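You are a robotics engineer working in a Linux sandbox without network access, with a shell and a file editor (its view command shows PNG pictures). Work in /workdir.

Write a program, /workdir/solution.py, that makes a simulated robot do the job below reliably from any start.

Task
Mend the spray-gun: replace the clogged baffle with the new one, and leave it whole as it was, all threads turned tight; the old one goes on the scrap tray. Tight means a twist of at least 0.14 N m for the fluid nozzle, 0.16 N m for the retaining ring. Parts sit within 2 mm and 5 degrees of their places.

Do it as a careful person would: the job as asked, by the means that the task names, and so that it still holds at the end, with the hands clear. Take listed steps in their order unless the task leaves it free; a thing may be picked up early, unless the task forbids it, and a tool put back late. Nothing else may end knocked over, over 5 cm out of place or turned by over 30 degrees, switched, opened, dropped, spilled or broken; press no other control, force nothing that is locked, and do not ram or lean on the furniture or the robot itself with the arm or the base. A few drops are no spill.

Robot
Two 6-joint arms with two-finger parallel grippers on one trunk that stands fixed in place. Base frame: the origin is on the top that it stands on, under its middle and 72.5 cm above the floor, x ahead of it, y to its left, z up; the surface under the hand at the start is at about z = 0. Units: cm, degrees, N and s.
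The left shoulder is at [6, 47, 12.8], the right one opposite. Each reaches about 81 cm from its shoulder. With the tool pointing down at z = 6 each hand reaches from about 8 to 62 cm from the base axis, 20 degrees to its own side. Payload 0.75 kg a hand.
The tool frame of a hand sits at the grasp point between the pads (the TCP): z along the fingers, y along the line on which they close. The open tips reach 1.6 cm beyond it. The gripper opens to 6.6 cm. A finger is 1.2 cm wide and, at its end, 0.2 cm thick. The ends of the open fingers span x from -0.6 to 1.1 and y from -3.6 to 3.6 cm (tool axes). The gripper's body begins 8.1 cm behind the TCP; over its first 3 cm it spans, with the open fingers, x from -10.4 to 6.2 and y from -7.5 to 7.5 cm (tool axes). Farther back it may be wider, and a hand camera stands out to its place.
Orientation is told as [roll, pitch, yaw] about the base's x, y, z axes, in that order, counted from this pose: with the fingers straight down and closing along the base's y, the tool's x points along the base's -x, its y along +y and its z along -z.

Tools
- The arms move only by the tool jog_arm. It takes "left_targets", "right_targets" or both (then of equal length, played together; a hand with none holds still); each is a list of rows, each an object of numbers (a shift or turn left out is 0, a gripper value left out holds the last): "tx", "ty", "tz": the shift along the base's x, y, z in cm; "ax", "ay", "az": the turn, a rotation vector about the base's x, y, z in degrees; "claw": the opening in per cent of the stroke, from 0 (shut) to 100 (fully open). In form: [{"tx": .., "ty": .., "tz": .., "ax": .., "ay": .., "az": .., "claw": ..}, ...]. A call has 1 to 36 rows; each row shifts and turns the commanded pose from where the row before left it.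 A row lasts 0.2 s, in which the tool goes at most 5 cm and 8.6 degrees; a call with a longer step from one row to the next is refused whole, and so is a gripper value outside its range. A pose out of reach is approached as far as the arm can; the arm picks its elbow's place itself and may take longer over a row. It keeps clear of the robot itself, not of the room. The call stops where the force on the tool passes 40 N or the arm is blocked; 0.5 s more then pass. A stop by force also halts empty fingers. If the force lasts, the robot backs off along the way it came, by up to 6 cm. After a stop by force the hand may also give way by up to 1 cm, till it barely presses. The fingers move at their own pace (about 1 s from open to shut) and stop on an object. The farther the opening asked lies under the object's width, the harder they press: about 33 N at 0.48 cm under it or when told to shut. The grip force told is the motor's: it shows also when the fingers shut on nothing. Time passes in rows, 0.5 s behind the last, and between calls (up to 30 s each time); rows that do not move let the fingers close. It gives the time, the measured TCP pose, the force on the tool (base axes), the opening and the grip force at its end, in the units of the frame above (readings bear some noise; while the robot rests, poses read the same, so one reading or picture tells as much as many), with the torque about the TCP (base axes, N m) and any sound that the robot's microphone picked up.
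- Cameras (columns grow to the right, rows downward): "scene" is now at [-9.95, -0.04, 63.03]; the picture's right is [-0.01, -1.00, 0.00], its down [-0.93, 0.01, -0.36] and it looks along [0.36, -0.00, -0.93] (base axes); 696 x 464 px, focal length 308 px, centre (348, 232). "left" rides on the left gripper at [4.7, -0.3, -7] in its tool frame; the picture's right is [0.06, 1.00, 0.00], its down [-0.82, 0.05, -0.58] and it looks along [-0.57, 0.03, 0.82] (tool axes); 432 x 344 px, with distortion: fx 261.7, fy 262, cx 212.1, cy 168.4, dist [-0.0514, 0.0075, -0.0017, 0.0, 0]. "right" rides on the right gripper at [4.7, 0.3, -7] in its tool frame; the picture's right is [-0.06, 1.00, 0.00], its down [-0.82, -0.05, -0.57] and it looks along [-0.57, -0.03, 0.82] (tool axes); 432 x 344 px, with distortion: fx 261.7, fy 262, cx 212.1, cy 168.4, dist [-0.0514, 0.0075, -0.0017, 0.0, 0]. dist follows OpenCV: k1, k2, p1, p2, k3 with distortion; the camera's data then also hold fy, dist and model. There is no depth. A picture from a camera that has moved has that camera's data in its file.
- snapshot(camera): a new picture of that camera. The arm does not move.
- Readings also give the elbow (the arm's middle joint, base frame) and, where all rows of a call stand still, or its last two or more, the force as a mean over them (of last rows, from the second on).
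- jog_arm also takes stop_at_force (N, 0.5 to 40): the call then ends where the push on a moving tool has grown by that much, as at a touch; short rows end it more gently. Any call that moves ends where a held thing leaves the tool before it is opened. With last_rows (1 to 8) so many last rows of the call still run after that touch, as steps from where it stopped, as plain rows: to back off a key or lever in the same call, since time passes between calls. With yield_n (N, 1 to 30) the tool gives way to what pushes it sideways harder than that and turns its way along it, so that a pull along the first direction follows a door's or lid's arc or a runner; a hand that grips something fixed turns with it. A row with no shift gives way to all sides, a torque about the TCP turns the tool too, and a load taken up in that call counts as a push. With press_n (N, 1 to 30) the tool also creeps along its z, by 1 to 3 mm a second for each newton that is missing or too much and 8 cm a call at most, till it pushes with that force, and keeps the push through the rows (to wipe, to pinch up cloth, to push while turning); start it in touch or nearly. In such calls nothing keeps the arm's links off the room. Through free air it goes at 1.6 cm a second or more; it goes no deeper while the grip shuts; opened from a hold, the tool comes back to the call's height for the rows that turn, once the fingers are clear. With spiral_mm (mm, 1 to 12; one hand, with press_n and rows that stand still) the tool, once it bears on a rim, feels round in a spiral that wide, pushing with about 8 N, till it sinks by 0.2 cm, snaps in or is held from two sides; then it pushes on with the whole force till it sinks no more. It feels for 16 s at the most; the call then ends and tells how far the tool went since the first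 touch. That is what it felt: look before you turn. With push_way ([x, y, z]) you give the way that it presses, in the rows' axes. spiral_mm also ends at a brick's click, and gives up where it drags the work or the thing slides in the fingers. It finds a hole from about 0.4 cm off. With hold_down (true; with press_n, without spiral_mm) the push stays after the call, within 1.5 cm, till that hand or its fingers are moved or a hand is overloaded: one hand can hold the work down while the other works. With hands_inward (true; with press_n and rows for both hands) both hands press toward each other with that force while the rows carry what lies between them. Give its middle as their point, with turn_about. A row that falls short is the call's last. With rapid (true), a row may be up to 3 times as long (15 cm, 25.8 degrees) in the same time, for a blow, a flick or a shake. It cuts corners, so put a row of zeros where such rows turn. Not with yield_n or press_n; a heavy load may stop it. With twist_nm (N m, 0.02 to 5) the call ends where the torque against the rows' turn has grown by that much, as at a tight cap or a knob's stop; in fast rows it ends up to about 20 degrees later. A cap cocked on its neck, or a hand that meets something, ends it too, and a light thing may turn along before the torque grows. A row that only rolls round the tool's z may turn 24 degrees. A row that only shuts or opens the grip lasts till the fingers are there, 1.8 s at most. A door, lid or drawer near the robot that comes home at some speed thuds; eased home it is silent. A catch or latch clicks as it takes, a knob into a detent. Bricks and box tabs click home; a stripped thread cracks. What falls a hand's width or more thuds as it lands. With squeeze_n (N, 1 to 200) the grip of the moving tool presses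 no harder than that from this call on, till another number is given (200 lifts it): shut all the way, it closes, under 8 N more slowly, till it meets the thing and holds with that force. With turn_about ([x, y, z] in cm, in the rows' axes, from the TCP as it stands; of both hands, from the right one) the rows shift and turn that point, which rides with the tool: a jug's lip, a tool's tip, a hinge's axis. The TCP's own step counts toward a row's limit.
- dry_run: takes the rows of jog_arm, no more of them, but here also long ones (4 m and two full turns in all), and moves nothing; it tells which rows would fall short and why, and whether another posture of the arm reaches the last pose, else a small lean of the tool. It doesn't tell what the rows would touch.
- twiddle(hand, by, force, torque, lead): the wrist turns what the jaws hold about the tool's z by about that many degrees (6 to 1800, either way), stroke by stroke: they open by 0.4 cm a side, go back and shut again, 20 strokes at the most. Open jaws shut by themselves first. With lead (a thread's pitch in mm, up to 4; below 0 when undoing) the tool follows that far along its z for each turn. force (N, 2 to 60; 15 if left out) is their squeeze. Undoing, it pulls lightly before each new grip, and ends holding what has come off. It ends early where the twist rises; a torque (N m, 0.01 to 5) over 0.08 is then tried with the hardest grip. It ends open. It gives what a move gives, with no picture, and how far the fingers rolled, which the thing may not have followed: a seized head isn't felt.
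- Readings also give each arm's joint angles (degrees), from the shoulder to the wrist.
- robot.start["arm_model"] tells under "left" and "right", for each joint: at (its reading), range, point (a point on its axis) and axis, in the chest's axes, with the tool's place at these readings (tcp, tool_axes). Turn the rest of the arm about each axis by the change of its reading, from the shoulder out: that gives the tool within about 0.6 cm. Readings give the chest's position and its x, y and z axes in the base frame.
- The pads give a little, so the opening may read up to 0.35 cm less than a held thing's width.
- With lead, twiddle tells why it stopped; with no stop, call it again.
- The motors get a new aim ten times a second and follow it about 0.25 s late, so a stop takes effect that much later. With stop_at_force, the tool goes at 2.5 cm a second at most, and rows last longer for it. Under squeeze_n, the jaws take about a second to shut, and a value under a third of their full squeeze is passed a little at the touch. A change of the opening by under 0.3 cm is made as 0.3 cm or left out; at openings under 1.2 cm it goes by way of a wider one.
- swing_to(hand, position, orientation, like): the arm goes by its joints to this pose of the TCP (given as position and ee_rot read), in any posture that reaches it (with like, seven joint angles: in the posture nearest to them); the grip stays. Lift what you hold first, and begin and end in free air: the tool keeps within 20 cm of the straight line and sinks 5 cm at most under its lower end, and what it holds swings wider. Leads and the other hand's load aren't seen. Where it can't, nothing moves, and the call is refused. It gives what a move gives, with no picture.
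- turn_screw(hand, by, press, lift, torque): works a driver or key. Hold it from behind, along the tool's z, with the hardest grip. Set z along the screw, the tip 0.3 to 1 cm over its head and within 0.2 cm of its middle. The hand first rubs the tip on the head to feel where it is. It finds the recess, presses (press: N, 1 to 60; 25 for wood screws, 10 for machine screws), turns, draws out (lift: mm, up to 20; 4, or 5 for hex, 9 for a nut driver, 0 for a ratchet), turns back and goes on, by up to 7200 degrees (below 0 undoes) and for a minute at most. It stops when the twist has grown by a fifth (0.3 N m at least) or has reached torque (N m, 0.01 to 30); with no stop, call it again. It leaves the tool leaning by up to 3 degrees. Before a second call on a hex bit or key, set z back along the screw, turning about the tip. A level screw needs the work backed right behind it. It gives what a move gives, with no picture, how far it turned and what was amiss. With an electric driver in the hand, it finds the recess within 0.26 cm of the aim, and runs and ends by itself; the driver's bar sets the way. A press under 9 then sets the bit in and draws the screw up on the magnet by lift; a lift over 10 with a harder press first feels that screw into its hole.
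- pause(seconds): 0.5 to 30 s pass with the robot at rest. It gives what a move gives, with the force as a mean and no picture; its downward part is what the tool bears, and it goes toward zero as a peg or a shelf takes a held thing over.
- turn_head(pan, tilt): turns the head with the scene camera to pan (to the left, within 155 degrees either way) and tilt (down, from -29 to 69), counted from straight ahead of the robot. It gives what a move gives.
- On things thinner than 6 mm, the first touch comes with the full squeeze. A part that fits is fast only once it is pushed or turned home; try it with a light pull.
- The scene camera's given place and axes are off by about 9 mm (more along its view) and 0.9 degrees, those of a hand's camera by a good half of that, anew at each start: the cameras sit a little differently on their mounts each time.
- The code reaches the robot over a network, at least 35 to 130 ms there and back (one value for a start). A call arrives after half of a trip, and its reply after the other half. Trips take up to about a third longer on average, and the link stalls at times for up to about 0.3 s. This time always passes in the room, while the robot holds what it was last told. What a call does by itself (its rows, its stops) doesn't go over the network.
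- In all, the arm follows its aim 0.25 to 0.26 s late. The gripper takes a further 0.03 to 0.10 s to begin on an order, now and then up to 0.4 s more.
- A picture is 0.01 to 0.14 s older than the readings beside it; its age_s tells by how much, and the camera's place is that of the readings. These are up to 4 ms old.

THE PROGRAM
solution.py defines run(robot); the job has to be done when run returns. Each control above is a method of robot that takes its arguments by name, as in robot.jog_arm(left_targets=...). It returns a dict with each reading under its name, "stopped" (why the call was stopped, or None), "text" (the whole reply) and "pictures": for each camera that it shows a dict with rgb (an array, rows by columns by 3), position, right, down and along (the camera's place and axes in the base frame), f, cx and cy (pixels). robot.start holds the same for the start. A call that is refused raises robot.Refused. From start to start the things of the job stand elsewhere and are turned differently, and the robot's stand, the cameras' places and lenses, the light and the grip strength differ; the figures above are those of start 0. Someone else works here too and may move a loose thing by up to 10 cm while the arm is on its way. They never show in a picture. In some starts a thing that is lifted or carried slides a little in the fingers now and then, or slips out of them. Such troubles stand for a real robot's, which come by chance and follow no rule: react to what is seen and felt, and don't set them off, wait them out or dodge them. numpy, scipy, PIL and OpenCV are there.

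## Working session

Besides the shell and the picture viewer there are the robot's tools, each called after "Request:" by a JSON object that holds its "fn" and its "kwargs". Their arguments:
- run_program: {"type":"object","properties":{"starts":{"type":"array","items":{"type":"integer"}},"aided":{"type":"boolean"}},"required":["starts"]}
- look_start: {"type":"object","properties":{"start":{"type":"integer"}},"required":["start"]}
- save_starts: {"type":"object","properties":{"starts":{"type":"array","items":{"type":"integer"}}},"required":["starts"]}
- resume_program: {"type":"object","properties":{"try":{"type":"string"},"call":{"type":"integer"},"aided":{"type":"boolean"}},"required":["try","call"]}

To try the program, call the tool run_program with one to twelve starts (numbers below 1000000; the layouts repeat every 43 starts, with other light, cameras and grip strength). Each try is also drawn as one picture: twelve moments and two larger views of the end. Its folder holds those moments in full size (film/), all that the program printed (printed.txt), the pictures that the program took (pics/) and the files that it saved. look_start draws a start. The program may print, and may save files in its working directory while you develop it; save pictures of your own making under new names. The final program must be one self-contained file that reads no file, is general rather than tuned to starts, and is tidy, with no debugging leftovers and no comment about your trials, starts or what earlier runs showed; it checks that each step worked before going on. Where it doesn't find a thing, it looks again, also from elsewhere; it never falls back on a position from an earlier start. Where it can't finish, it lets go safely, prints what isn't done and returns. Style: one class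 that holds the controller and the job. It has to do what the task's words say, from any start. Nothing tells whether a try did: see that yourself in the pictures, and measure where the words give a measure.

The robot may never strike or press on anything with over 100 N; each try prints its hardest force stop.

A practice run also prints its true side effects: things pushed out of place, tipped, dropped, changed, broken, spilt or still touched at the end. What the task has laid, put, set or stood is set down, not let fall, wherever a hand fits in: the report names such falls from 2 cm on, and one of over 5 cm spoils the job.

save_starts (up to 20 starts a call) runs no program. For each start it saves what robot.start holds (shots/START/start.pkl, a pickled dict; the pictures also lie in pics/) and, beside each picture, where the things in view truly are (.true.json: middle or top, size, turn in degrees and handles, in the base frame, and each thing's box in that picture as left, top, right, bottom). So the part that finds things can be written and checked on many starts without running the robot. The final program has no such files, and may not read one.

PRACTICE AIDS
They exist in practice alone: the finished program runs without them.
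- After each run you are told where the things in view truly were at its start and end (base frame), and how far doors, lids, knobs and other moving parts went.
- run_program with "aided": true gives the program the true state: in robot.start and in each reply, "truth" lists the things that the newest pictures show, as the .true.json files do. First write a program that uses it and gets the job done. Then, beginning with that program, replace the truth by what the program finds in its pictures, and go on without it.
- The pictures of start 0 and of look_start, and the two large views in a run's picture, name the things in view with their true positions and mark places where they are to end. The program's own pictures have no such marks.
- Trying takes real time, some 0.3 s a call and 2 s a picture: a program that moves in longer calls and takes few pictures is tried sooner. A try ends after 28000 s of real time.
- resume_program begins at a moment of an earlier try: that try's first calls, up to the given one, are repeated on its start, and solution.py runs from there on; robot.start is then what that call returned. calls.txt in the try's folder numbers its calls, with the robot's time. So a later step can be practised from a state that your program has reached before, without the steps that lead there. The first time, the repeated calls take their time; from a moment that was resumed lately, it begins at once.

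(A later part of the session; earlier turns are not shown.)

```bash
cd /workdir && sed -n 1,420p job.py
```

```text
    def calibrate_mount(self, arm):
        """Finds how the camera sits on the hand from the fingertips in its picture."""
        view = self.look(arm)
        view.blocked[:] = 0
        tips = self.fingers(self.opening(arm), False)
        ends = [(np.vstack([X[3:] + (0, 0, 0.5), X[3:] - (0, 0, 1)]), None) for X in tips]
        x, score, _ = self.fit(view, [(X, DARK) for X in tips] + ends, inv(arm.given_mount), np.eye(6) * 0.5 ** 2, 10)
        if score > 0.8:
            arm.mount = inv(self.step(x)) @ arm.given_mount
        return score > 0.8

    def sight(self, arm, view, least=0.4):
        """Finds the gun in a hand's picture and improves that arm's calibration by it."""
        def pose_at(cal):
            return inv(self.tool(arm, view.q, cal) @ arm.mount) @ self.gun_place

        here = self.tool(arm, view.q)[:3, 3]
        keep = np.r_[np.ones(12), np.full(6, np.exp(-(norm(here - arm.seen_at) / 25) ** 1.5))]
        arm.cal, arm.seen_at = arm.cal * keep, here
        arm.cov = arm.cov * np.outer(keep, keep) + np.diag((1 - keep ** 2) * np.r_[np.zeros(12), SLACK ** 2])
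        pose = pose_at(arm.cal)
        H = np.array([self.unstep(inv(pose) @ pose_at(arm.cal + 0.01 * e)) / 0.01 for e in np.eye(18)]).T
        cov = H @ arm.cov @ H.T + H[:, 12:] @ np.diag(JITTER ** 2) @ H[:, 12:].T
        x, score, information = self.fit(view, self.gun(), pose, cov, 12 if np.trace(cov[:3, :3]) > 1 else 3)
        if score < least:
            return False
        gain = arm.cov @ H.T @ inv(cov)
        arm.cal = arm.cal + gain @ x
        arm.cov = arm.cov - gain @ (cov - inv(inv(cov) + information / 2)) @ gain.T
        view.pose = self.tool(arm, view.q) @ arm.mount
        return True

    def measure(self, view, solids, place, spread, count=5):
        """The pose of a thing that is known to about this spread along and about its own axes, and how well it fits."""
        x, score, _ = self.fit(view, solids, inv(view.pose) @ place, np.diag(np.square(spread, dtype=float)), count)
        return place @ self.step(x), score

    def check_hold(self, arm):
        """Takes a picture and measures in it how the held part sits between the fingers."""
        view, solids = self.look(arm), self.shape(arm.held)
        self.check_grip(arm)
        axes = np.kron(np.eye(2), arm.hold[:3, :3])
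        pose, results = inv(arm.mount) @ arm.hold, []
        for doubt, spread in ((0, (0.15, 0.04, 0.12, 0.5, 0.8, 8)), (0.08, (0.4, 0.08, 0.4, 1, 7, 12))):
            x, score, _ = self.fit(view, solids, pose, axes.T @ np.diag(np.square(spread)) @ axes, 3)
            results.append((score - doubt, x))
        score, x = max(results, key=lambda r: r[0])
        if score > 0.4:
            arm.hold = arm.hold @ self.step(x)
        self.block(view, [X for X, _ in self.placed(inv(arm.mount) @ arm.hold, solids)], 7)
        return view

    def holds(self, arm):
        return -0.45 < self.opening(arm) - PARTS[arm.held].width < 0.15

    def check_grip(self, arm):
        if not self.holds(arm):
            raise RuntimeError("the %s isn't between the fingers" % arm.held)

    # the table
    def plan(self, view, z):
        """The picture's colours as seen from above on the level z; zero where it doesn't show that level."""
        X = self.apply(inv(view.pose) @ self.world, TABLE + (0, 0, z))
        at = self.project(view, X).astype(np.float32)
        image = cv2.remap(view.image, at, None, cv2.INTER_LINEAR)
        image[..., 0] = np.maximum(image[..., 0], 0.4)
        image[..., 1:] /= image[..., :1] + 0.02
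        return image * (cv2.remap(1 - view.blocked, at, None, cv2.INTER_NEAREST) * (X[..., 2] > 1))[..., None]

    def patches(self, mask, least):
        """The points of each patch of a plan that covers so many square centimetres, the largest first."""
        count, labels, sizes, _ = cv2.connectedComponentsWithStats(mask.astype(np.uint8))
        order = sorted(range(1, count), key=lambda i: -sizes[i, 4])
        return [self.apply(self.world, TABLE[labels == i]) for i in order if sizes[i, 4] > 16 * least]

    def scene(self):
        view = self.view(self.call("snapshot", camera="scene")["pictures"]["scene"])
        view.pose = self.world @ view.given @ self.scene_error
        for arm in (self.left, self.right):
            T, _, points = self.forward(arm, self.joints(arm))
            cube = self.box(*[(-4, 4)] * 3)
            links = [np.vstack([points[i] + cube, points[j] + cube]) for i, j in ((0, 2), (2, 4))]
            links += [self.apply(T, X) for X in self.fingers(STROKE) + [self.box((-7, 7), (-8, 8), (-7, -21))]]
            self.block(view, [self.apply(inv(view.given), X) for X in links])
        return view

    def find_gun(self, view):
        """Puts the origin of all places under the gun's axis. Its handle is the purple thing."""
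        top, found = self.plan(view, 7), []
        for X in self.patches((top[..., 1] > 0.15) & (top[..., 1] < 0.6) & (top[..., 2] < -0.15), 5)[:4]:
            along = np.linalg.svd(X - X.mean(axis=0), full_matrices=False)[2][0]
            for way in (along, -along):
                guess = self.rigid(X.mean(axis=0) + 7 * way, (0, 0, np.degrees(np.arctan2(-way[0], way[1]))))
                found.append(self.measure(view, self.gun(), guess, (1, 1.5, 0.7, 0.7, 0.7, 5), 8))
        place, score = max(found, key=lambda f: f[1], default=(None, 0))
        if score < 0.65:
            return False
        eye, foot = view.pose[:3, 3], place[:3, 3]
        self.world = self.rigid(-(eye + (foot - eye) * eye[2] / (eye[2] - foot[2])))
        self.gun_place = self.rigid(turn=(0, 0, self.yaw_of(place)))
        view.pose = self.gun_place @ inv(place) @ view.pose
        self.scene_error = inv(self.world @ view.given) @ view.pose
        return True

    def find_leaflet(self, view):
        """Its foot is the straight front edge of the large pale patch."""
        top = self.plan(view, 0)
        pale = (top[..., 0] > 0.68) & (top[..., 1] + top[..., 2] < 0.27)
        for X in self.patches(cv2.morphologyEx(pale.astype(np.uint8), cv2.MORPH_OPEN, np.ones((3, 3))), 150)[:1]:
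            options = []
            for yaw in range(-50, 51):
                Y = self.apply(self.rigid(turn=(0, 0, -yaw)), X)
                front = np.sort(Y[:, 0])[30]
                foot = Y[np.abs(Y[:, 0] - front - 0.4) < 0.6, 1]
                options.append((len(foot), yaw, front, np.percentile(foot, (1, 99)).mean()))
            _, yaw, front, middle = max(options)
            self.leaflet = self.rigid(turn=(0, 0, yaw)) @ self.rigid((front, middle, 0))

    def find_tray(self, view):
        top, found = self.plan(view, 1.5), []
        solids = [(np.vstack([self.box((-6.5, 6.5), (-5, 5), (2.8,)), self.box((-6.2, 6.2), (-4.7, 4.7), (0,))]), RED)]
        for X in self.patches((top[..., 1] > 0.6) & (top[..., 2] < 0.3), 25)[:1]:
            centre, _, yaw = cv2.minAreaRect(X[:, :2].astype(np.float32))
            found = [self.measure(view, solids, self.rigid((*centre, 0), (0, 0, yaw + turn)), (1.5, 1.5, 0.2, 0.5, 0.5, 6))
                     for turn in (0, 90)]
        place, score = max(found, key=lambda f: f[1], default=(None, 0))
        if score > 0.5:
            self.tray = place
        return score > 0.5

    def hide_fixtures(self, view):
        solids = [X for X, _ in self.placed(self.gun_place, self.gun()[5:])]
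        solids += [self.apply(self.world, self.lathe((4.8, 0), (4.8, 4), (3, 10), n=12))]
        if self.leaflet is not None:
            solids.append(self.apply(self.leaflet, np.array([(z / 2, y, z) for y in (-21, 21) for z in (0, 26.5)])))
        for X in solids:
            X = self.apply(inv(view.pose), X)
            if X[:, 2].min() > 1:
                self.block(view, [X], 2)

    def shows(self, view, name, place):
        """Whether nothing hides a part at this place from a camera."""
        X = self.apply(inv(view.pose) @ place, self.shape(name)[0][0])
        at = np.round(self.project(view, X)).astype(int)
        return np.all((at > 0) & (at < view.size)) and not view.blocked[at[:, 1], at[:, 0]].any()

    def locate(self, view, name):
        """Where a part stands on the table, or None. Its last place and patches of its colour are tried against its shape."""
        part, X, found = PARTS[name], self.apply(self.world, TABLE), []
        top = self.plan(view, min(part.height, 0.4 * part.height + 0.6))
        like = np.exp(-0.5 * np.square((top - part.colour) / (0.16, 0.1, 0.13)).sum(axis=2))
        for other in self.lying.keys() - {name}:
            like[norm((X - self.lying[other][:3, 3])[..., :2], axis=2) < PARTS[other].width / 2 + 0.3] = 0
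        size = int(part.width * 3)
        inside = cv2.blur(like, (size, size))
        stands_out = inside - cv2.blur(like, (3 * size, 3 * size))

        def judge(guess, credit=0.0):
            place, score = self.measure(view, self.shape(name), guess, (0.5, 0.5, 0.25, 0.6, 0.6, 10), 4)
            colour = inside.flat[norm((X - place[:3, 3])[..., :2], axis=2).argmin()]
            found.append((score + 0.5 * colour + credit if score > 0.42 - credit else 0, place))

        if name in self.lying:
            judge(self.lying[name], 0.1)
        for _ in range(5):
            peak = np.unravel_index(stands_out.argmax(), like.shape)
            if stands_out[peak] < 0.1 or max([f[0] for f in found], default=0) > 0.9:
                break
            stands_out[norm(X - X[peak], axis=2) < part.width] = 0
            for yaw in {CAP: (0, 45, 90, 135), NEW: (0, 22)}.get(name, (0,)):
                judge(self.rigid(X[peak], (0, 0, yaw)))
        score, place = max(found, key=lambda f: f[0], default=(0, None))
        return self.rigid(place[:3, 3], (0, 0, self.yaw_of(place))) if score > 0.65 else None

    def missing(self):
        return [name for name in PARTS if name not in [*self.fitted, *self.lying, self.left.held, self.right.held]]

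    def survey(self):
        """Looks from the head where the loose things are now."""
        view = self.scene()
        self.hide_fixtures(view)
        self.find_tray(view)
        for name in [name for name, place in self.lying.items() if self.shows(view, name, place)] + self.missing():
            place = self.locate(view, name)
            if place is not None and (name not in self.lying or norm((place - self.lying[name])[:2, 3]) > 1.5):
                place[2, 3] = 0
                self.lying[name] = place

    def look_round(self, found):
        """Surveys the table with the head turned this way and that until something is found."""
        for pan, tilt in HEAD_POSES:
            self.call("turn_head", pan=pan, tilt=tilt)
            self.survey()
            if found():
                break
        self.call("turn_head", pan=HEAD_POSES[0][0], tilt=HEAD_POSES[0][1])
        return found()

    def search(self, name):
        """Looks for a part from the head with the arms out of the way, then from the hands."""
        for arm in (self.left, self.right):
            self.retire(arm)
        self.look_round(lambda: name in self.lying)
        for arm in (self.left, self.right):
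            for x, y, yaw in ((18, 30, -90), (18, 16, -90), (30, 24, -135), (20, 20, 0), (22, 22, -180), (16, 12, 60)):
                poses = None if name in self.lying else self.way_to(arm, self.world @ self.upright((x, y * arm.hand, 27), yaw * arm.hand), 20)
                if poses:
                    self.follow(arm, poses)
                    self.spot(arm, name)
            self.retire(arm)
        if name not in self.lying:
            raise RuntimeError("the %s wasn't found" % name)

    # room to move
    def hand_points(self, gap):
        X, share = self.fingers(gap)[0], np.linspace(0, 1, 4)[:, None, None]
        finger = (X[[0, 1, 2, 3, 3, 4, 4]] * share + X[[4, 3, 3, 6, 7, 5, 8]] * (1 - share)).reshape(-1, 3)
        rail = self.box((-3.5, 0, 3.5), np.linspace(-7.5, 7.5, 7), (-8.1, -13))
        cameras = self.box((-10.4, -8, -5.5), (-3.2, 0, 3.2), (-8.1, -13)), self.box((3.5, 6.5), (-2.2, 0, 2.2), (-6.2, -10))
        return np.vstack([finger, finger * (1, -1, 1), rail, *cameras])

    def room(self, X, but=None):
        """For each set of points, about how far it keeps from all that stands on the table."""
        def post(foot, radius, top):
            return np.maximum(norm(X[..., :2] - foot[:2], axis=-1) - radius, X[..., 2] - top)

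        def block(place, low, high):
            Y = self.apply(inv(place), X)
            return np.maximum(low - Y, Y - high).max(axis=-1)

        trunk = self.world[:3, 3]
        mast = norm((X + np.maximum(0, X[..., 2:] - 10) * (0.33, 0, 0) - trunk)[..., :2], axis=-1) - 2.2
        gaps = [mast, post(trunk, 3, 10), post(trunk, 4.7, 4), post(np.zeros(3), 2.4, 17),
                block(self.gun_place, (-3.1, 0, 5), (1.2, 5.1, 9)), block(self.gun_place, (-3.8, -15.5, 0), (3.8, 0, 8.8)),
                block(self.gun_place, (-5, -13.6, -9), (5, 4.5, 0.7))]
        gaps += [post(trunk + arm.points[0], *size) for arm in (self.left, self.right) for size in ((11, 4), (9, 18))]
        gaps += [post(place[:3, 3], PARTS[name].width / 2, PARTS[name].height)
                 for name, place in self.lying.items() if name != but]
        if self.tray is not None:
            gaps.append(block(self.tray, (-6.5, -5, -9), (6.5, 5, 2.8)))
        if self.leaflet is not None:
            gaps.append(block(self.leaflet @ self.rigid(turn=(0, 25, 0)), (0, -22, -30), (30, 22, 30)))
        return np.min(gaps, axis=0).min(axis=-1)

    def raised(self, T, by=0.0, least=-99.0):
        return self.moved(T, np.r_[0, 0, max(by, least - T[2, 3]), 0, 0, 0])

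    def way_to(self, arm, goal, detours=200):
        """A way to a pose that keeps clear of things and is within reach: the lowest plain one, or else a detour."""
        X, here = self.hand_points(max(self.opening(arm), 5)), self.tool(arm)
        if arm.held:
            X = np.vstack([X, self.apply(arm.hold, self.shape(arm.held)[0][0][::4])])
        ways = [(first, [], last) for first in (0, 10, OVERHEAD) for last in (0, 10, OVERHEAD)] + [(27, [], 27)]
        yaws = sorted(self.yaw_of(T, -65 * arm.hand) for T in (here, goal))
        for _ in range(detours):
            first, last, z, yaw = self.random.uniform((5, 5, 12, yaws[0] - 30), (25, 25, 29, yaws[1] + 30))
            via = self.random.normal((here + goal)[:2, 3] / 2 + (0, 6 * arm.hand), 9)
            ways.append((first, [self.upright((*via, z), yaw)], last))
        best, least = None, -np.inf
        for tried, (first, via, last) in enumerate(ways):
            poses = self.route(arm, [self.raised(here, least=first), *via, self.raised(goal, least=last), goal])
            room = self.room(np.array([self.apply(T, X) for T in [here] + poses]))
            wanted = min(3, room[0], room[-1]) - 0.3
            if room.min() > max(least, min(1, wanted - 0.6)) and self.joints_for(arm, poses) is not None:
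                best, least = poses, room.min()
            if least > wanted - tried / 50:
                break
        return best

    def travel(self, arm, goal, gap=None):
        poses = self.way_to(arm, goal)
        if poses is None:
            raise RuntimeError("there is no clear way")
        self.follow(arm, poses, gap)

    def retire(self, arm):
        rest = self.world @ self.upright((25, 44 * arm.hand, 30), 0)
        if norm((rest - self.tool(arm))[:3, 3]) > 8:
            self.travel(arm, rest)

    def grasp(self, name, foot, yaw, lean=0):
        """The tool's pose with the part in the middle of the pads and the fingertips just over its foot."""
        sin, cos = np.sin(np.radians(lean)), np.cos(np.radians(lean))
        shift = 0.22 * cos - 1.2 * sin, 0, PARTS[name].grasp + TIP * (cos - 1) + max(1.1 * sin, -0.6 * sin)
        return self.rigid(foot, (0, 0, yaw)) @ self.upright(shift, 0, lean)

    def best_grasp(self, arm, name, foot):
        """The yaw and lean of a grasp on the table with room round it, as near to the usual one as may be."""
        X, options = self.hand_points(PARTS[name].width + 1.8), []
        for lean in (0, 15, -15, 30):
            for turn in range(-135, 166, 15):
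                yaw = arm.hand * (turn - 90)
                T = self.grasp(name, foot, yaw, lean)
                room = self.room(np.array([self.apply(self.raised(T, z), X) for z in (0, 3, 6, 9)]), name).min()
                if room > -0.2:
                    cost = 4 * max(0, 1.8 - room) + abs(turn) / 90 + abs(lean) / 8
                    options.append((cost + self.misses * self.random.random(), yaw, lean))
        for _, yaw, lean in sorted(options):
            T = self.grasp(name, foot, yaw, lean)
            if self.joints_for(arm, self.route(arm, [self.raised(T, 9), T], 8)) is not None:
                return yaw, lean
        return None

    def free_spot(self, arm):
        """A place near the gun, and a yaw, at which the hand has room to set its part down."""
        name = arm.held
        spots = np.array([(x, y * arm.hand, 0) for x in range(-34, 25, 2) for y in range(-4, 36)], float)
        from_shoulder = norm((spots - self.apply(self.world, arm.points[0]))[:, :2], axis=1)
        fit = (from_shoulder > 20) & (from_shoulder < 50) & (spots[:, 0] - self.world[0, 3] > -10)
        spots, from_shoulder = spots[fit], from_shoulder[fit]
        cost = norm(spots, axis=1) + 1.5 * np.maximum(0, 27 - from_shoulder)
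        cost += 1.5 * np.maximum(0, 18 - norm(spots - self.world[:3, 3], axis=1))
        for other, place in self.lying.items():
            cost += 4 * np.maximum(0, (11 if other == NEW else 8) - norm(spots - place[:3, 3], axis=1))
        options = []
        for yaw in arm.hand * np.array([-90, -135, -45, -180, 0]):
            X = self.apply(self.grasp(name, (0, 0, 0), yaw), self.hand_points(PARTS[name].width + 1.8))
            X = np.vstack([X, self.lathe((3, 0), n=8)])
            room = np.min([self.room(spots[:, None] + X + (0, 0, z)) for z in (0, 8, 16)], axis=0)
            options += [(cost[i] + 8 * max(0, 3 - room[i]) + abs(yaw + 90 * arm.hand) / 10, i, yaw) for i in np.flatnonzero(room > 1)]
        for _, i, yaw in sorted(options)[:100]:
            T = self.grasp(name, spots[i], yaw)
            if self.joints_for(arm, self.route(arm, [self.raised(T, 9), T], 8)) is not None and self.way_to(arm, self.raised(T, 6), 20):
                return spots[i], yaw
        raise RuntimeError("there is no room for the %s" % name)

    # handling
    def push(self, arm):
        return self.now[arm.name + "_ft_force"][2]

    def lower(self, arm, goal, step=0.2):
        """Sinks by small steps towards a pose, steering against drift; tells whether something bore the tool."""
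        z, drift = self.tool(arm)[2, 3], np.zeros(2)
        while z > goal[2, 3] + 0.01:
            z = max(goal[2, 3], z - step)
            self.follow(arm, [self.moved(goal, np.r_[-drift, z - goal[2, 3], 0, 0, 0])], free=False)
            T = self.tool(arm)
            drift, short = np.clip(drift + 0.5 * (T - goal)[:2, 3], -0.15, 0.15), T[2, 3] - z
            if self.push(arm) > 16 or short > 0.15 and self.push(arm) > 8 or short > 0.6:
                return True
        return False

    def close_on(self, arm, name, place):
        arm.held, arm.hold = name, inv(self.tool(arm)) @ place
        self.follow(arm, [self.tool(arm)], free=False, slack=True)
        self.grip(arm, 0)
        arm.hold[1, 3] = 0
        if not self.holds(arm):
            self.let_go(arm)
            raise RuntimeError("the fingers didn't get the %s" % name)

    def let_go(self, arm):
        self.follow(arm, [self.tool(arm)], free=False, slack=True)
        gap, arm.held = PARTS[arm.held].width + 1.4, None
        self.grip(arm, gap)

    def sink_to(self, arm, T):
        if self.go(arm, T, pace=0.6, stop_at_force=18):
            raise RuntimeError("the fingers met something")

    def spot(self, arm, name):
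        """Looks for a part from the hand; tells how far it is from where it was thought to be, or None."""
        view = self.look(arm)
        self.hide_fixtures(view)
        place = self.locate(view, name)
        if place is None:
            return None
        before, self.lying[name] = self.lying.get(name, place), place
        return norm((place - before)[:2, 3])

    def pick_up(self, arm, name):
        if name not in self.lying:
            self.search(name)
        way = self.best_grasp(arm, name, self.lying[name][:3, 3])
        if way is None:
            raise RuntimeError("the %s can't be reached" % name)

        def pose(z):
            return self.raised(self.grasp(name, self.lying[name][:3, 3], *way), z)

        def stays(within):
            shift = self.spot(arm, name)
            if shift is None:
                del self.lying[name]
                self.misses += 1
            return shift is not None and shift < within

        self.travel(arm, pose(8), min(STROKE, PARTS[name].width + 1.8))
        if not stays(2):
            return
        self.go(arm, pose(PARTS[name].height + 0.8), pace=1.5)
        if not stays(1):
            return
        self.sink_to(arm, pose(0.55))
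        if not stays(0.8):
            return
        self.trim(arm, pose(0.4), 0.08, 0.12, 0.7)
        self.lower(arm, pose(0))
        self.close_on(arm, name, self.lying.pop(name))
        self.go(arm, self.raised(self.tool(arm), 5), pace=1)
        self.misses = 0
        self.check_hold(arm)

    def carrying(self, arm, foot, yaw):
        """The tool's pose at this yaw that has the held part upright on a point."""
        T = self.rigid(foot) @ inv(arm.hold)
        return self.rigid(foot, (0, 0, yaw - self.yaw_of(T))) @ inv(arm.hold)

    def set_down(self, arm, foot, yaw):
        name = arm.held
        self.check_hold(arm)
        self.go(arm, self.carrying(arm, foot + (0, 0, 2.5), yaw), pace=1.5, stop_at_force=18)
        self.check_hold(arm)
        self.sink_to(arm, self.carrying(arm, foot + (0, 0, 0.9), yaw))
        landed = self.lower(arm, self.carrying(arm, foot - (0, 0, 1.5), yaw))
        self.check_grip(arm)
        place = self.tool(arm) @ arm.hold
        if not landed or place[2, 3] > foot[2] + 0.75:
            raise RuntimeError("the %s doesn't stand where it should" % name)
        self.let_go(arm)
```

```bash
cd /workdir && sed -n 421,900p job.py
```

```text
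        self.lying[name] = self.rigid(place[:3, 3], (0, 0, self.yaw_of(place)))
        self.go(arm, self.raised(self.tool(arm), 7), pace=1.5)
        self.spot(arm, name)

    def park(self, arm):
        self.survey()
        foot, yaw = self.free_spot(arm)
        self.travel(arm, self.carrying(arm, foot + (0, 0, 6), yaw))
        self.set_down(arm, foot, yaw)

    # work on the gun
    def calibrate(self, arm, stations):
        for x, yaw, lean in stations:
            self.travel(arm, self.upright(x, yaw, lean))
            if not self.sight(arm, self.look(arm), 0.48):
                raise RuntimeError("the gun isn't where it was seen")

    def centre(self, arm, view):
        """The bare nozzle shows best where the axis is; from then on the arm's calibration is kept."""
        part = PARTS[NOZZLE]
        place, score = self.measure(view, self.shape(NOZZLE), self.rigid((0, 0, part.seat)), (0.15, 0.15, 0.1, 0.3, 0.3, 3))
        if score > 0.55:
            arm.cal[6:9] -= place[:3, 3] + part.height / 2 * place[:3, 2] - (0, 0, part.seat + part.height / 2)
        arm.centred = True

    def hover(self, arm, name, z, yaw, lean=0):
        """Brings the open fingers just over a part on the gun and gives the picture from there."""
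        T = self.grasp(name, (0, 0, z), yaw, lean)
        self.travel(arm, self.raised(T, least=20), PARTS[name].width + 1.5)
        if not arm.centred:
            self.sight(arm, self.look(arm))
        self.go(arm, self.raised(T, 2.2), pace=1.5)
        view = self.look(arm)
        if not arm.centred and self.sight(arm, view) and name == NOZZLE:
            self.centre(arm, view)
        return view

    def reach_for(self, arm, name, z, yaw, lean=0):
        self.hover(arm, name, z, yaw, lean)
        T = self.grasp(name, (0, 0, z), yaw, lean)
        self.sink_to(arm, self.raised(T, 0.15))
        self.trim(arm, T, 0.08, 0.1, 0.7)
        self.close_on(arm, name, self.rigid((0, 0, z)) @ self.gun_place)

    def take_hold_again(self, arm, z, yaw):
        name = arm.held
        self.let_go(arm)
        start = self.yaw_of(self.tool(arm))
        self.follow(arm, [self.grasp(name, (0, 0, z), y) for y in np.linspace(start, yaw, int(abs(yaw - start) / 8) + 2)[1:]])
        self.trim(arm, self.grasp(name, (0, 0, z), yaw), 0.1, 0.12, 1)
        self.close_on(arm, name, self.rigid((0, 0, z)))

    def turn(self, arm, start, end, press=0.0, pace=7.5, **options):
        """Turns the held part about its axis, following its thread; press is how far it is led below that."""
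        foot, pitch = (self.tool(arm) @ arm.hold)[:3, 3] - (0, 0, press), PARTS[arm.held].pitch
        yaws = np.linspace(start, end, int(np.ceil(abs(end - start) / pace)) + 1)
        poses = [self.upright(foot + (0, 0, (y - start) / 360 * pitch), y) @ self.rigid(-arm.hold[:3, 3]) for y in yaws]
        stopped = self.follow(arm, poses, free=False, slack=not press, **options)
        self.check_grip(arm)
        return stopped

    def comes_free(self, arm):
        start = self.tool(arm)
        for rise in np.arange(0.2, 1.3, 0.2):
            self.follow(arm, [self.raised(start, rise)], free=False)
            risen = self.tool(arm)[2, 3] - start[2, 3]
            if self.push(arm) < -12:
                break
            if risen > 0.5:
                return True
        self.follow(arm, [start], free=False, slack=True)
        return False

    def take_off(self, arm, name, yaw=-90, lean=0):
        part = PARTS[name]
        self.reach_for(arm, name, part.seat + self.undone * part.pitch, -100 if part.pitch else yaw, lean)
        while part.pitch:
            self.turn(arm, -100, 80)
            self.undone += 0.5
            if self.undone >= 2.5 and self.comes_free(arm):
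                break
            if self.undone > 7:
                raise RuntimeError("the %s doesn't come off" % name)
            self.take_hold_again(arm, part.seat + min(self.undone, 3) * part.pitch, -100)
        T = self.tool(arm)
        self.go(arm, self.raised(T, part.entry + 0.6 - (T @ arm.hold)[2, 3]), pace=0.4, free=False)
        self.fitted.remove(name)
        self.turns.setdefault(name, min(self.undone, 3))
        self.undone, self.loose = 0, False
        self.go(arm, self.raised(self.tool(arm), least=OVERHEAD), pace=1)
        self.check_hold(arm)

    def take_off_baffle(self, arm):
        self.retire(self.left)
        self.calibrate(arm, [((0, -15, 26), 80, 5), ((0, -10, 22), 80, 15)])
        leans = [a for a in (10, 18, 26, 34) if self.joints_for(arm, self.route(arm, [self.upright((0, 1, 23), 80, a)])) is not None]
        if not leans:
            raise RuntimeError("the gun is out of reach")
        self.calibrate(arm, [((0, -5, 21), 80, leans[0])])
        self.take_off(arm, OLD, 80, leans[0])

    def scrap(self, arm):
        self.survey()
        before = self.tray
        self.travel(arm, self.carrying(arm, before[:3, 3] + (0, 0, 10), 60))
        if not self.find_tray(self.check_hold(arm)):
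            self.retire(arm)
        elif norm((self.tray - before)[:2, 3]) < 2.5:
            self.set_down(arm, self.tray[:3, 3] + (0, 0, 0.4), 60)
            self.retire(arm)

    def aim(self, arm, z, aside=(0, 0)):
        """The tool's pose that has the held part on the gun's axis, turned as it belongs."""
        T = self.carrying(arm, (*aside, z), -90)
        period = {CAP: 180, NEW: 45}.get(arm.held)
        off = (self.yaw_of(self.gun_place) - self.yaw_of(T @ arm.hold) + 10) % period - 10 if period else 0
        return self.carrying(arm, (*aside, z), off - 90)

    def put_on(self, arm):
        name, part = arm.held, PARTS[arm.held]
        rest = part.seat + 3 * part.pitch
        self.travel(arm, self.raised(self.aim(arm, 0), least=OVERHEAD))
        self.check_hold(arm)
        self.go(arm, self.aim(arm, 17.3 if name == RING else part.entry + 1.5), pace=1.5)
        self.check_hold(arm)
        if name == RING:
            self.trim(arm, self.aim(arm, 17.1), 0.1, 0.15, 0.7)
        self.sink_to(arm, self.aim(arm, part.entry + 0.4))
        for attempt in range(14):
            self.check_hold(arm)
            aside = 0.022 * np.sqrt(2 * attempt) * np.array([np.cos(2.4 * attempt), np.sin(2.4 * attempt)])
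            self.trim(arm, self.aim(arm, part.entry + 0.18, aside), 0.03, 0.08, 0.6)
            if name != RING:
                self.dip(arm, 0.4)
                aside = (self.tool(arm) @ arm.hold)[:2, 3]
            self.lower(arm, self.aim(arm, rest - 0.6, aside))
            self.check_grip(arm)
            if (self.tool(arm) @ arm.hold)[2, 3] < rest + 0.25:
                self.fitted.append(name)
                self.loose, self.undone = part.pitch > 0, self.turns.get(name, 0)
                return
            self.go(arm, self.aim(arm, part.entry + 0.35), pace=0.4, free=False)
        raise RuntimeError("the %s doesn't go on" % name)

    def dip(self, arm, by):
        """Sinks by the shoulder alone, which at the gun's height adds no sideways drift."""
        q = self.joints(arm)
        q[1] -= by / self.forward(arm, q)[1][2, 1]
        self.drive(arm, [q], free=False)

    def twist(self, arm):
        return self.now[arm.name + "_torque"][2]

    def screw_down(self, arm):
        """Gives the top part one stroke: in one go while it is far from its seat, then by steps that feel the twist."""
        name = self.fitted[-1]
        part, yaw = PARTS[name], 80
        z = part.seat + max(self.undone, 0) * part.pitch
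        if arm.held:
            self.take_hold_again(arm, z, yaw)
        else:
            self.reach_for(arm, name, z, yaw)
        while yaw > -100 and self.loose:
            step = min(yaw + 100, max(360 * (self.undone - 0.2), 8 if self.twist(arm) < 0.2 else 2.5))
            self.turn(arm, yaw, yaw - step, 0.35 if self.undone > 0.4 else 0.1)
            yaw, self.undone = yaw - step, self.undone - step / 360
            if self.twist(arm) > part.twist:
                self.call("pause", seconds=0.5)
                self.loose = self.twist(arm) < part.twist - 0.02
        if self.undone > 0.4 and not self.loose or self.undone < -4:
            self.let_go(arm)
            self.undone, self.loose = np.clip(self.undone, 0, 3), False
            self.clear(arm)
            self.take_off(arm, name)
        elif name == RING and self.undone == 1:
            self.clear(arm)
            self.straighten_cap(arm)

    def cap_turn(self, arm):
        """How far the horns of the cap are turned from their place."""
        view, seat = self.hover(arm, CAP, PARTS[CAP].seat, -90), self.rigid((0, 0, PARTS[CAP].seat)) @ self.gun_place
        top = [(self.lathe((1.55, 0.9), (1.55, 1.95)), None), (self.lathe((1.54, 2.05)), LIGHT)] + self.shape(CAP)[2:]
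        found = [self.measure(view, top, seat @ self.rigid(turn=(0, 0, yaw)), (0.1, 0.1, 0.1, 0.3, 0.3, 10), 3) for yaw in range(-75, 90, 25)]
        place, score = max(found, key=lambda f: f[1])
        if score < 0.4:
            raise RuntimeError("the air cap isn't seen on the gun")
        return (self.yaw_of(inv(seat) @ place) + 90) % 180 - 90

    def straighten_cap(self, arm, within=2.5):
        for _ in range(4):
            off = self.cap_turn(arm)
            if abs(off) < within:
                return True
            self.reach_for(arm, CAP, PARTS[CAP].seat + 0.5, off / 2 - 70)
            self.turn(arm, off / 2 - 70, -off / 2 - 70, pace=2)
            self.clear(arm)
        return False

    # the job
    def begin(self):
        for arm in (self.left, self.right):
            self.go(arm, self.upright((25, 44 * arm.hand, 32), 0), gap=STROKE)
        for pan, tilt in HEAD_POSES:
            self.call("turn_head", pan=pan, tilt=tilt)
            view = self.scene()
            if self.find_gun(view):
                break
        else:
            raise RuntimeError("the gun wasn't found")
        self.find_leaflet(view)
        if not self.look_round(lambda: self.tray is not None):
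            raise RuntimeError("the scrap tray wasn't found")
        for arm in (self.left, self.right):
            self.calibrate_mount(arm)
        self.calibrate(self.left, [((0, 9, 27), -90, 0), ((0, 4, 22.5), -90, 0), ((-4, 0, 23), 0, 0), ((0, -3, 21.5), 80, 0),
                                   ((0, 2, 20.5), -90, 0)])
        if NEW not in self.lying:
            self.search(NEW)

    def clear(self, arm):
        """Lifts the hand out from among things; what is on the gun is let go first."""
        if arm.held and self.opening(arm) < 0.5:
            arm.held = None
        if arm.held in self.fitted:
            self.let_go(arm)
        T = self.tool(arm)
        height = OVERHEAD if norm(T[:2, 3]) < 4 else 10
        if T[2, 3] < height - 1.5:
            self.go(arm, self.raised(T, least=height), pace=1)

    def scrapped(self):
        return OLD in self.lying and np.all(np.abs((inv(self.tray) @ self.lying[OLD])[:2, 3]) < (6, 4.5))

    def next_step(self):
        """Does what the state of the work calls for; tells whether there was anything to do."""
        left, right = self.left, self.right
        if self.loose:
            self.screw_down(left)
            return True
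        for arm in (left, right):
            self.clear(arm)
        if right.held:
            self.scrap(right)
        elif OLD in self.fitted and left.held:
            self.park(left)
        elif self.fitted == [OLD]:
            self.take_off_baffle(right)
        elif OLD in self.fitted:
            self.take_off(left, self.fitted[-1])
        elif left.held:
            self.put_on(left)
        else:
            self.retire(right)
            self.survey()
            if len(self.fitted) < 5:
                self.pick_up(left, (NEW, SEAL, NOZZLE, CAP, RING)[len(self.fitted)])
            elif not self.scrapped():
                self.retire(left)
                self.pick_up(right, OLD)
            else:
                if not self.straighten_cap(left, 3.5):
                    print("The air cap's horns aren't straight.")
                self.retire(left)
                return False
        return True
```

```bash
cd /workdir && cat mk.py dev.py x2.py dtools.py
```

```text
import sys
from tools import truth
src=open('core.py').read()+'\n'+open('job.py').read()
open('full.py','w').write(src)
L={s:truth(s)['new baffle']['centre'][:2] for s in range(20)}
open('solution.py','w').write(src+'\nLAYOUTS=%r\n'%L+open('dev.py').read()+''.join(open(f).read() for f in sys.argv[1:]))

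import pickle, time, traceback
np.set_printoptions(precision=2, suppress=True, linewidth=220)
LOG = open('log.txt', 'w')
def say(*a): print(*a, file=LOG, flush=True)
class Dev(SprayGunJob):
    def __init__(self, robot):
        self.log = []; self.views = []; self.tr = {t['name']: t for t in robot.start.get('truth', [])}; self.depth = 0; self.scores = []
        self.g = np.array(self.tr['air cap']['centre']) * (1, 1, 0) if 'air cap' in self.tr else np.zeros(3)
        self.layout = min(LAYOUTS, key=lambda s: norm(np.array(LAYOUTS[s]) - self.tr['new baffle']['centre'][:2])) if 'new baffle' in self.tr else -1
        self.n0 = 0; self.last = dict(self.tr); self.handled = set()
        super().__init__(robot)
    def call(self, name, **k):
        o = super().call(name, **k)
        self.log.append((name, k, {a: b for a, b in o.items() if a != 'pictures'}))
        if o.get('truth'):
            self.tr = {t['name']: t for t in o['truth']}
            for n, t in self.tr.items():
                b = self.last.get(n)
                if b and n not in (self.left.held, self.right.held) and n not in self.handled and norm(np.subtract(b['centre'], t['centre'])) > .6: self.say('!! MOVED', n, b['centre'], t['centre'], t['tilt'])
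                self.last[n] = t; self.handled.discard(n)
        self.handled |= {self.left.held, self.right.held}
        extra = {a: b for a, b in o.items() if not a.startswith(('left', 'right', 'chest', 'head', 'text', 'truth', 'pictures', 'time', 'stops so', 'stopped in')) and b}
        if extra: self.say('!', name, extra)
        return o
    def say(self, *a): say('%4d %6.1f' % (self.n0 + len(self.log), self.now['time_s']), '  ' * self.depth, *a)
    def keep(self, v, arm=None):
        self.views.append(v); v.n = len(self.log); v.truth = self.tr; v.fitted = list(self.fitted); v.arm = arm.name if arm else 'scene'; v.world = self.world
        v.lying = dict(self.lying)
        if arm: v.gap = self.opening(arm); v.tool = self.tool(arm, v.q); v.mount = arm.mount; v.held = arm.held; v.hold = arm.hold.copy(); v.cal = arm.cal.copy(); v.cov = arm.cov.copy()
        return v
    def look(self, arm): return self.keep(super().look(arm), arm)
    def scene(self): return self.keep(super().scene())
    def fit(self, *a, **k):
        r = super().fit(*a, **k); self.scores.append(round(float(r[1]), 2)); return r
    def show(self, arm, tag=''):
        o = self.now; h = arm.name; T = self.tool(arm); R = T[:3, :3]
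        self.say(tag, 'p', T[:3, 3], 'zax', np.degrees(R[:2, 2]), 'yaw %.1f' % self.yaw_of(T), 'F', o[h + '_ft_force'], 'Tz', o[h + '_torque'][2], 'gap', o[h + '_finger_gap'], o[h + '_grasp_force'])
    def true(self, n):
        t = self.tr.get(n)
        return 'true %s %.2f yaw %s tilt %s' % ((np.array(t['centre']) - self.g)[:2], t['foot_top_z'][0], t['yaw'], t['tilt']) if t else 'true ?'
    def sight(self, arm, view, *a):
        self.scores = []; p = self.tool(arm); r = super().sight(arm, view, *a)
        self.say('sight', len(self.views) - 1, r, self.scores, 'change', self.gap_between(p, self.tool(arm)), 'at', self.tool(arm)[:3, 3]); return r
    def check_hold(self, arm):
        self.scores = []; r = super().check_hold(arm); P = self.tool(arm) @ arm.hold
        self.say('hold', len(self.views) - 1, arm.held, self.scores, 'in hand', arm.hold[:3, 3], 'ax', np.degrees(arm.hold[:2, 2]), 'gap', self.opening(arm), 'est', P[:3, 3], 'yaw %.1f' % self.yaw_of(P), self.true(arm.held)); return r
    def locate(self, view, name):
        self.scores = []; r = super().locate(view, name)
        self.say('locate', len(self.views) - 1, view.arm, name, sorted(self.scores)[::-1][:3], None if r is None else r[:3, 3], self.true(name)); return r
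    def trim(self, arm, goal, *a):
        n = len(self.log); r = super().trim(arm, goal, *a)
        self.say('trim', r, len(self.log) - n, self.gap_between(goal, self.tool(arm))); return r
    def centre(self, arm, view):
        self.scores = []; c = arm.cal.copy(); super().centre(arm, view); self.say('centre', self.scores, (arm.cal - c)[6:9])
    def cap_turn(self, arm):
        self.scores = []; r = super().cap_turn(arm); self.say('cap_turn', len(self.views) - 1, '%.1f' % r, self.scores, self.true(CAP)); return r
    def save(self):
        pickle.dump((self.log, [{k: v for k, v in vars(w).items() if k != 'image'} for w in self.views],
                     {k: v for k, v in vars(self).items() if k in ('world', 'left', 'right', 'g', 'gun_place', 'leaflet', 'tray')}), open('dev.pkl', 'wb'))
def traced(name, after=False):
    def f(self, *a, **k):
        arm = a[0] if a and isinstance(a[0], Record) and hasattr(a[0], 'axes') else None
        args = [x[:3, 3] if isinstance(x, np.ndarray) and x.shape == (4, 4) else x for x in a if not isinstance(x, Record)]
        if not after: self.say('>', name, *args)
        self.depth += not after; self.scores = []
        try: r = getattr(SprayGunJob, name)(self, *a, **k)
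        finally: self.depth -= not after
        if after and arm: self.show(arm, '%s %s -> %s' % (name, ' '.join(str(np.round(x, 2)) if not isinstance(x, str) else x for x in args), r))
        elif after: self.say(name, r, self.scores)
        return r
    setattr(Dev, name, f)
for n in 'pick_up set_down park take_off take_off_baffle scrap put_on screw_down begin survey search calibrate straighten_cap'.split():
    if hasattr(SprayGunJob, n): traced(n)
for n in 'close_on let_go sink_to lower turn comes_free dip calibrate_mount find_gun find_tray travel best_grasp free_spot'.split():
    if hasattr(SprayGunJob, n): traced(n, True)
def run(robot):
    J = Dev(robot)
    say('layout', J.layout, J.g)
    try:
        J.begin(); errors = 0
        for _ in range(120):
            try:
                n = len(J.fitted), J.loose
                if not J.next_step(): break
                if len(J.fitted) > n[0] or n[1]:
                    J.call('snapshot', camera='left'); J.say('placed', J.fitted[-1], J.loose, round(J.undone * 360), J.true(J.fitted[-1]), '| cap', J.true(CAP))
            except RuntimeError as e:
                J.depth = 0; J.say('!! ERROR', e); say(traceback.format_exc()); errors += 1; print('error', len(J.log), e)
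                if errors > 3: raise
                for arm in (J.left, J.right): J.clear(arm)
        print('done')
    except Exception as e:
        say(traceback.format_exc()); print('failed', len(J.log), e)
    finally: J.save()
import pickle,sys,numpy as np,cv2,importlib
from types import SimpleNamespace as Record
from tools import load,truth,sheet,zoom,Image
from numpy.linalg import inv,norm
np.set_printoptions(precision=2,suppress=True,linewidth=220)
open('/workdir/full.py','w').write(open('/workdir/core.py').read()+'\n'+open('/workdir/job.py').read())
import full
from full import *
def job(s=0): return SprayGunJob(Record(start=load(s)))
def devlog(run):
    log,views,st=pickle.load(open(f'/workdir/runs/{run}/dev.pkl','rb'))
    V=[Record(**v) for v in views]
    for v in V: v.image=SprayGunJob.balanced(v.rgb)
    J=job(0)
    for k,x in st.items(): setattr(J,k,x)
    return J,V,log
def draw(J,v,solids=None,pose=None,box=None,z=2,flip=None,gam=.7,uv=None):
    im=cv2.resize((255*(v.rgb/255.)**gam).astype(np.uint8),None,fx=z,fy=z,interpolation=cv2.INTER_CUBIC)
    if solids is not None: uv=J.project(v,J.apply(pose,J.outline(v,solids,pose,3,blocked=False)[:,:3]))
    for q in (uv if uv is not None else []): cv2.circle(im,tuple(int(a) for a in np.clip(((q+.5)*z-.5)*16,-1e6,1e6)),14,(0,255,0),-1,cv2.LINE_AA,4)
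    if box: im=im[max(0,box[1])*z:box[3]*z,max(0,box[0])*z:box[2]*z]
    if flip or flip is None and v.arm!='scene': im=im[::-1,::-1]
    return np.ascontiguousarray(im)
def around(J,v,X,r):
    u=J.project(v,J.apply(inv(v.pose),np.array(X,float))).astype(int); return (u[0]-r,u[1]-r,u[0]+r,u[1]+r)
def tpose(J,v,name):
    t=v.truth[name]; c=np.array(t['centre'])-J.g; c[2]=t['foot_top_z'][0]
    return J.gun_place@J.rigid(c,(0,0,t['yaw']+90))
```

```bash
cd /workdir && ls runs | tail -15 && grep -n "find_tray" runs/016_start5/log.txt | head -20 && grep -n "take_off_baffle" -A75 runs/016_start2/log.txt | cut -c1-260 | head -130
```

```text
015_start6
015_start7
015_start8
016_start0
016_start1
016_start12
016_start13
016_start19
016_start2
016_start3
016_start4
016_start5
016_start6
016_start7
016_start8
5:   6    6.3      find_tray True [0.4, 0.83]
53:  77  136.6      find_tray True [0.4, 0.85]
73: 105  175.2      find_tray True [0.4, 0.84]
118: 175  294.1      find_tray True [0.4, 0.84]
137: 201  329.0      find_tray True [0.4, 0.84]
168: 235  373.2      find_tray True [0.4, 0.82]
173: 237  378.3    find_tray False [0.05, 0.1]
177: 239  382.9      find_tray True [0.4, 0.84]
185: 241  387.4    find_tray False [0.11, 0.11]
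189: 243  392.1      find_tray True [0.41, 0.83]
197: 245  396.6    find_tray False [0.09, 0.11]
201: 247  401.2      find_tray True [0.4, 0.83]
209: 249  405.7    find_tray False [0.09, 0.1]
213: 251  410.3      find_tray True [0.4, 0.84]
221: 253  414.8    find_tray False [0.05, 0.11]
225: 255  419.4      find_tray True [0.4, 0.82]
233: 257  423.9    find_tray False [0.06, 0.1]
237: 259  428.5      find_tray True [0.4, 0.83]
245: 261  433.1    find_tray False [0.07, 0.1]
249: 263  437.7      find_tray True [0.4, 0.82]
152: 208  347.3  > take_off_baffle
153- 209  351.3    travel [12.96 34.87 30.  ] -> None p [12.73 34.64 29.89] zax [0.08 0.03] yaw -0.1 F [-3.6, -0.1, -5.2] Tz 0.03 gap 4.48 0.1
154- 209  351.3    > calibrate [((0, -15, 26), 80, 5), ((0, -10, 22), 80, 15)]
155- 210  355.4      travel [  0. -15.  26.] -> None p [  0.15 -14.91  24.97] zax [0.47 3.17] yaw 79.8 F [-1.0, -6.5, -4.5] Tz -0.04 gap 6.61 0.2
156- 211  355.4      sight 36 True [0.7] change [ 0.28  0.52  0.11  0.09 -2.08 -3.14] at [  0.44 -14.39  25.08]
157- 212  357.6      travel [  0. -10.  22.] -> None p [-0.07 -9.88 22.  ] zax [ 2.44 14.58] yaw 80.2 F [0.2, 0.8, 3.0] Tz -0.01 gap 6.61 0.1
158- 213  357.6      sight 37 True [0.7] change [-0.16 -0.04 -0.06 -0.01  0.31  0.11] at [-0.23 -9.92 21.94]
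159- 213  357.6    > calibrate [((0, -5, 21), 80, 18)]
160- 214  359.4      travel [ 0. -5. 21.] -> None p [-0.12 -5.14 20.52] zax [ 3.15 17.11] yaw 80.0 F [-1.1, -8.6, -3.0] Tz 0.02 gap 6.61 0.0
161- 215  359.4      sight 38 True [0.64] change [ 0.    0.17  0.04 -0.25  0.22  0.04] at [-0.12 -4.98 20.56]
162- 215  359.4    > take_off clogged baffle 80 18
163- 216  361.3      travel [-0.03 -0.16 20.  ] 4.9 -> None p [-0.11 -0.25 19.88] zax [ 3.04 17.16] yaw 80.1 F [-0.6, -10.9, -3.1] Tz 0.01 gap 4.9 0.2
164- 217  361.3      sight 39 True [0.63] change [ 0.03  0.13 -0.16 -0.22  0.14  0.1 ] at [-0.08 -0.12 19.71]
165- 219  363.1      sight 40 True [0.62] change [-0.02  0.02 -0.06  0.05  0.14  0.26] at [-0.05  0.11 16.  ]
166- 220  365.3      sink_to [-0.03 -0.16 14.21] -> None p [-0.08 -0.2  13.9 ] zax [ 2.99 17.38] yaw 80.1 F [2.1, 11.5, 1.5] Tz -0.02 gap 4.9 0.0
167- 224  368.5      trim True 4 [ 0.08 -0.03  0.07  0.04  0.03 -0.19]
168- 226  370.5      close_on clogged baffle [ 0.   0.  11.8] -> None p [ 0.04 -0.21 14.23] zax [ 2.92 17.39] yaw 79.8 F [-0.6, 1.2, 0.3] Tz 0.01 gap 3.19 32.6
169- 229  374.9      hold 41 clogged baffle [0.76, 0.79] in hand [ 0.33 -0.02  2.58] ax [-17.98   0.1 ] gap 3.19 est [ 0.13  0.3  18.97] yaw 1.1 true [0.1 0.1] 19.10 yaw -90.0 tilt 0
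170- 229  374.9  > scrap
171- 229  374.9    > survey
172- 230  374.9      find_tray True [0.38, 0.78]
173- 230  374.9      locate 42 scene new baffle [0.88] [-8.87 19.25  0.  ] true [-8.6 19.2] 0.00 yaw -171.0 tilt 0
174- 230  374.9      locate 42 scene air cap [0.63] [-14.1    9.07  -0.23] true [-13.8   9.4] 0.00 yaw -90.0 tilt 0
175- 230  374.9      locate 42 scene fluid nozzle [0.79] [-22.02  12.26  -0.13] true [-21.7  12.3] 0.00 yaw 112.0 tilt 0
176- 231  379.9    travel [ -7.3  -23.8   12.73] -> None p [ -7.47 -23.66  13.56] zax [ 8.53 16.44] yaw 60.4 F [-0.4, 0.9, 2.6] Tz -0.04 gap 3.16 33.0
177- 232  379.9    hold 43 clogged baffle [0.62, 0.71] in hand [ 0.44 -0.03  2.84] ax [-21.29   0.51] gap 3.16 est [ -7.23 -23.22  10.74] yaw -17.9 true [ -7.5 -23.4] 10.80 yaw -106.0 tilt 3
178- 232  379.9    find_tray True [0.57, 0.88]
179- 232  379.9    > set_down [ -6.92 -23.24   0.26] 60
180- 233  379.9      hold 44 clogged baffle [0.7, 0.7] in hand [ 0.44 -0.03  2.84] ax [-21.29   0.5 ] gap 3.16 est [ -7.23 -23.22  10.74] yaw -18.0 true [ -7.5 -23.4] 10.70 yaw -106.0 tilt 3
181- 234  384.2      ! jog_arm {'stopped': 'stopped in row 4 (right hand): the held thing left the tool; the commanded pose is now the measured one'}
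182- 235  384.2  !! ERROR the clogged baffle isn't between the fingers
183-Traceback (most recent call last):
184-  File "solution.py", line 1270, in run
185-    if not J.next_step(): break
186-           ~~~~~~~~~~~^^
187-  File "solution.py", line 1161, in next_step
188-    self.scrap(right)
189-    ~~~~~~~~~~^^^^^^^
190-  File "solution.py", line 1252, in f
191-    try: r = getattr(SprayGunJob, name)(self, *a, **k)
192-             ~~~~~~~~~~~~~~~~~~~~~~~~~~^^^^^^^^^^^^^^^
193-  File "solution.py", line 1027, in scrap
194-    self.set_down(arm, self.tray[:3, 3] + (0, 0, 0.4), 60)
195-    ~~~~~~~~~~~~~^^^^^^^^^^^^^^^^^^^^^^^^^^^^^^^^^^^^^^^^^
196-  File "solution.py", line 1252, in f
197-    try: r = getattr(SprayGunJob, name)(self, *a, **k)
198-             ~~~~~~~~~~~~~~~~~~~~~~~~~~^^^^^^^^^^^^^^^
199-  File "solution.py", line 911, in set_down
200-    self.check_hold(arm)
201-    ~~~~~~~~~~~~~~~^^^^^
202-  File "solution.py", line 1231, in check_hold
203-    self.scores = []; r = super().check_hold(arm); P = self.tool(arm) @ arm.hold
204-                          ~~~~~~~~~~~~~~~~~~^^^^^
205-  File "solution.py", line 539, in check_hold
206-    self.check_grip(arm)
207-    ~~~~~~~~~~~~~~~^^^^^
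208-  File "solution.py", line 556, in check_grip
209-    raise RuntimeError("the %s isn't between the fingers" % arm.held)
210-RuntimeError: the clogged baffle isn't between the fingers
211-
212- 236  388.3  travel [ 12.96 -53.13  30.  ] -> None p [ 12.73 -52.8   30.3 ] zax [0.15 0.6 ] yaw -0.6 F [-3.6, 0.5, -5.5] Tz -0.05 gap 0.0 22.2
213- 236  388.3  > survey
214- 237  388.3    find_tray True [0.38, 0.76]
215- 237  388.3    locate 46 scene new baffle [0.82] [-8.87 19.24  0.  ] true [-8.6 19.2] 0.00 yaw -171.0 tilt 0
216- 237  388.3    locate 46 scene retaining ring [0.77] [ 8.17 14.14 -0.27] true [ 8.1 13.9] 0.00 yaw 102.0 tilt 0
217- 237  388.3    locate 46 scene air cap [0.61] [-14.02   9.05  -0.21] true [-13.8   9.4] 0.00 yaw -90.0 tilt 0
218- 237  388.3    locate 46 scene fluid nozzle [0.78] [-22.01  12.26  -0.13] true [-21.7  12.3] 0.00 yaw 112.0 tilt 0
219- 237  388.3    locate 46 scene seal ring [0.93] [10.32  7.15 -0.22] true [10.2  6.9] 0.00 yaw -90.0 tilt 0
220- 237  388.3    locate 46 scene clogged baffle [] None true [ -6.5 -22.7] -0.30 yaw -170.0 tilt 90
221- 237  388.3  > pick_up new baffle
222- 237  388.3    best_grasp new baffle [-8.85 19.25  0.  ] -> (-90, 0) p [12.86 34.65 30.11] zax [0.18 0.04] yaw -0.0 F [-0.5, 0.1, 0.1] Tz 0.0 gap 4.48 0.1
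223- 238  394.3    travel [-8.85 19.03 10.  ] 5.2 -> None p [-8.78 19.05 10.4 ] zax [ 0.25 -0.54] yaw -90.1 F [0.9, -1.3, 2.8] Tz 0.04 gap 5.18 0.0
224- 239  394.3    locate 47 left new baffle [0.89] [-8.9  19.14  0.04] true [-8.6 19.2] 0.00 yaw -171.0 tilt 0
225- 241  396.6    locate 48 left new baffle [0.68] [-8.92 19.08 -0.01] true [-8.6 19.2] 0.00 yaw -171.0 tilt 0
226- 242  398.6    sink_to [-8.92 18.86  2.54] -> None p [-8.87 18.81  2.54] zax [ 0.02 -0.27] yaw -89.9 F [-1.0, -0.6, 3.5] Tz 0.01 gap 5.18 0.0
227- 243  398.6    locate 49 left new baffle [0.68] [-8.88 19.08 -0.04] true [-8.6 19.2] 0.00 yaw -171.0 tilt 0
```

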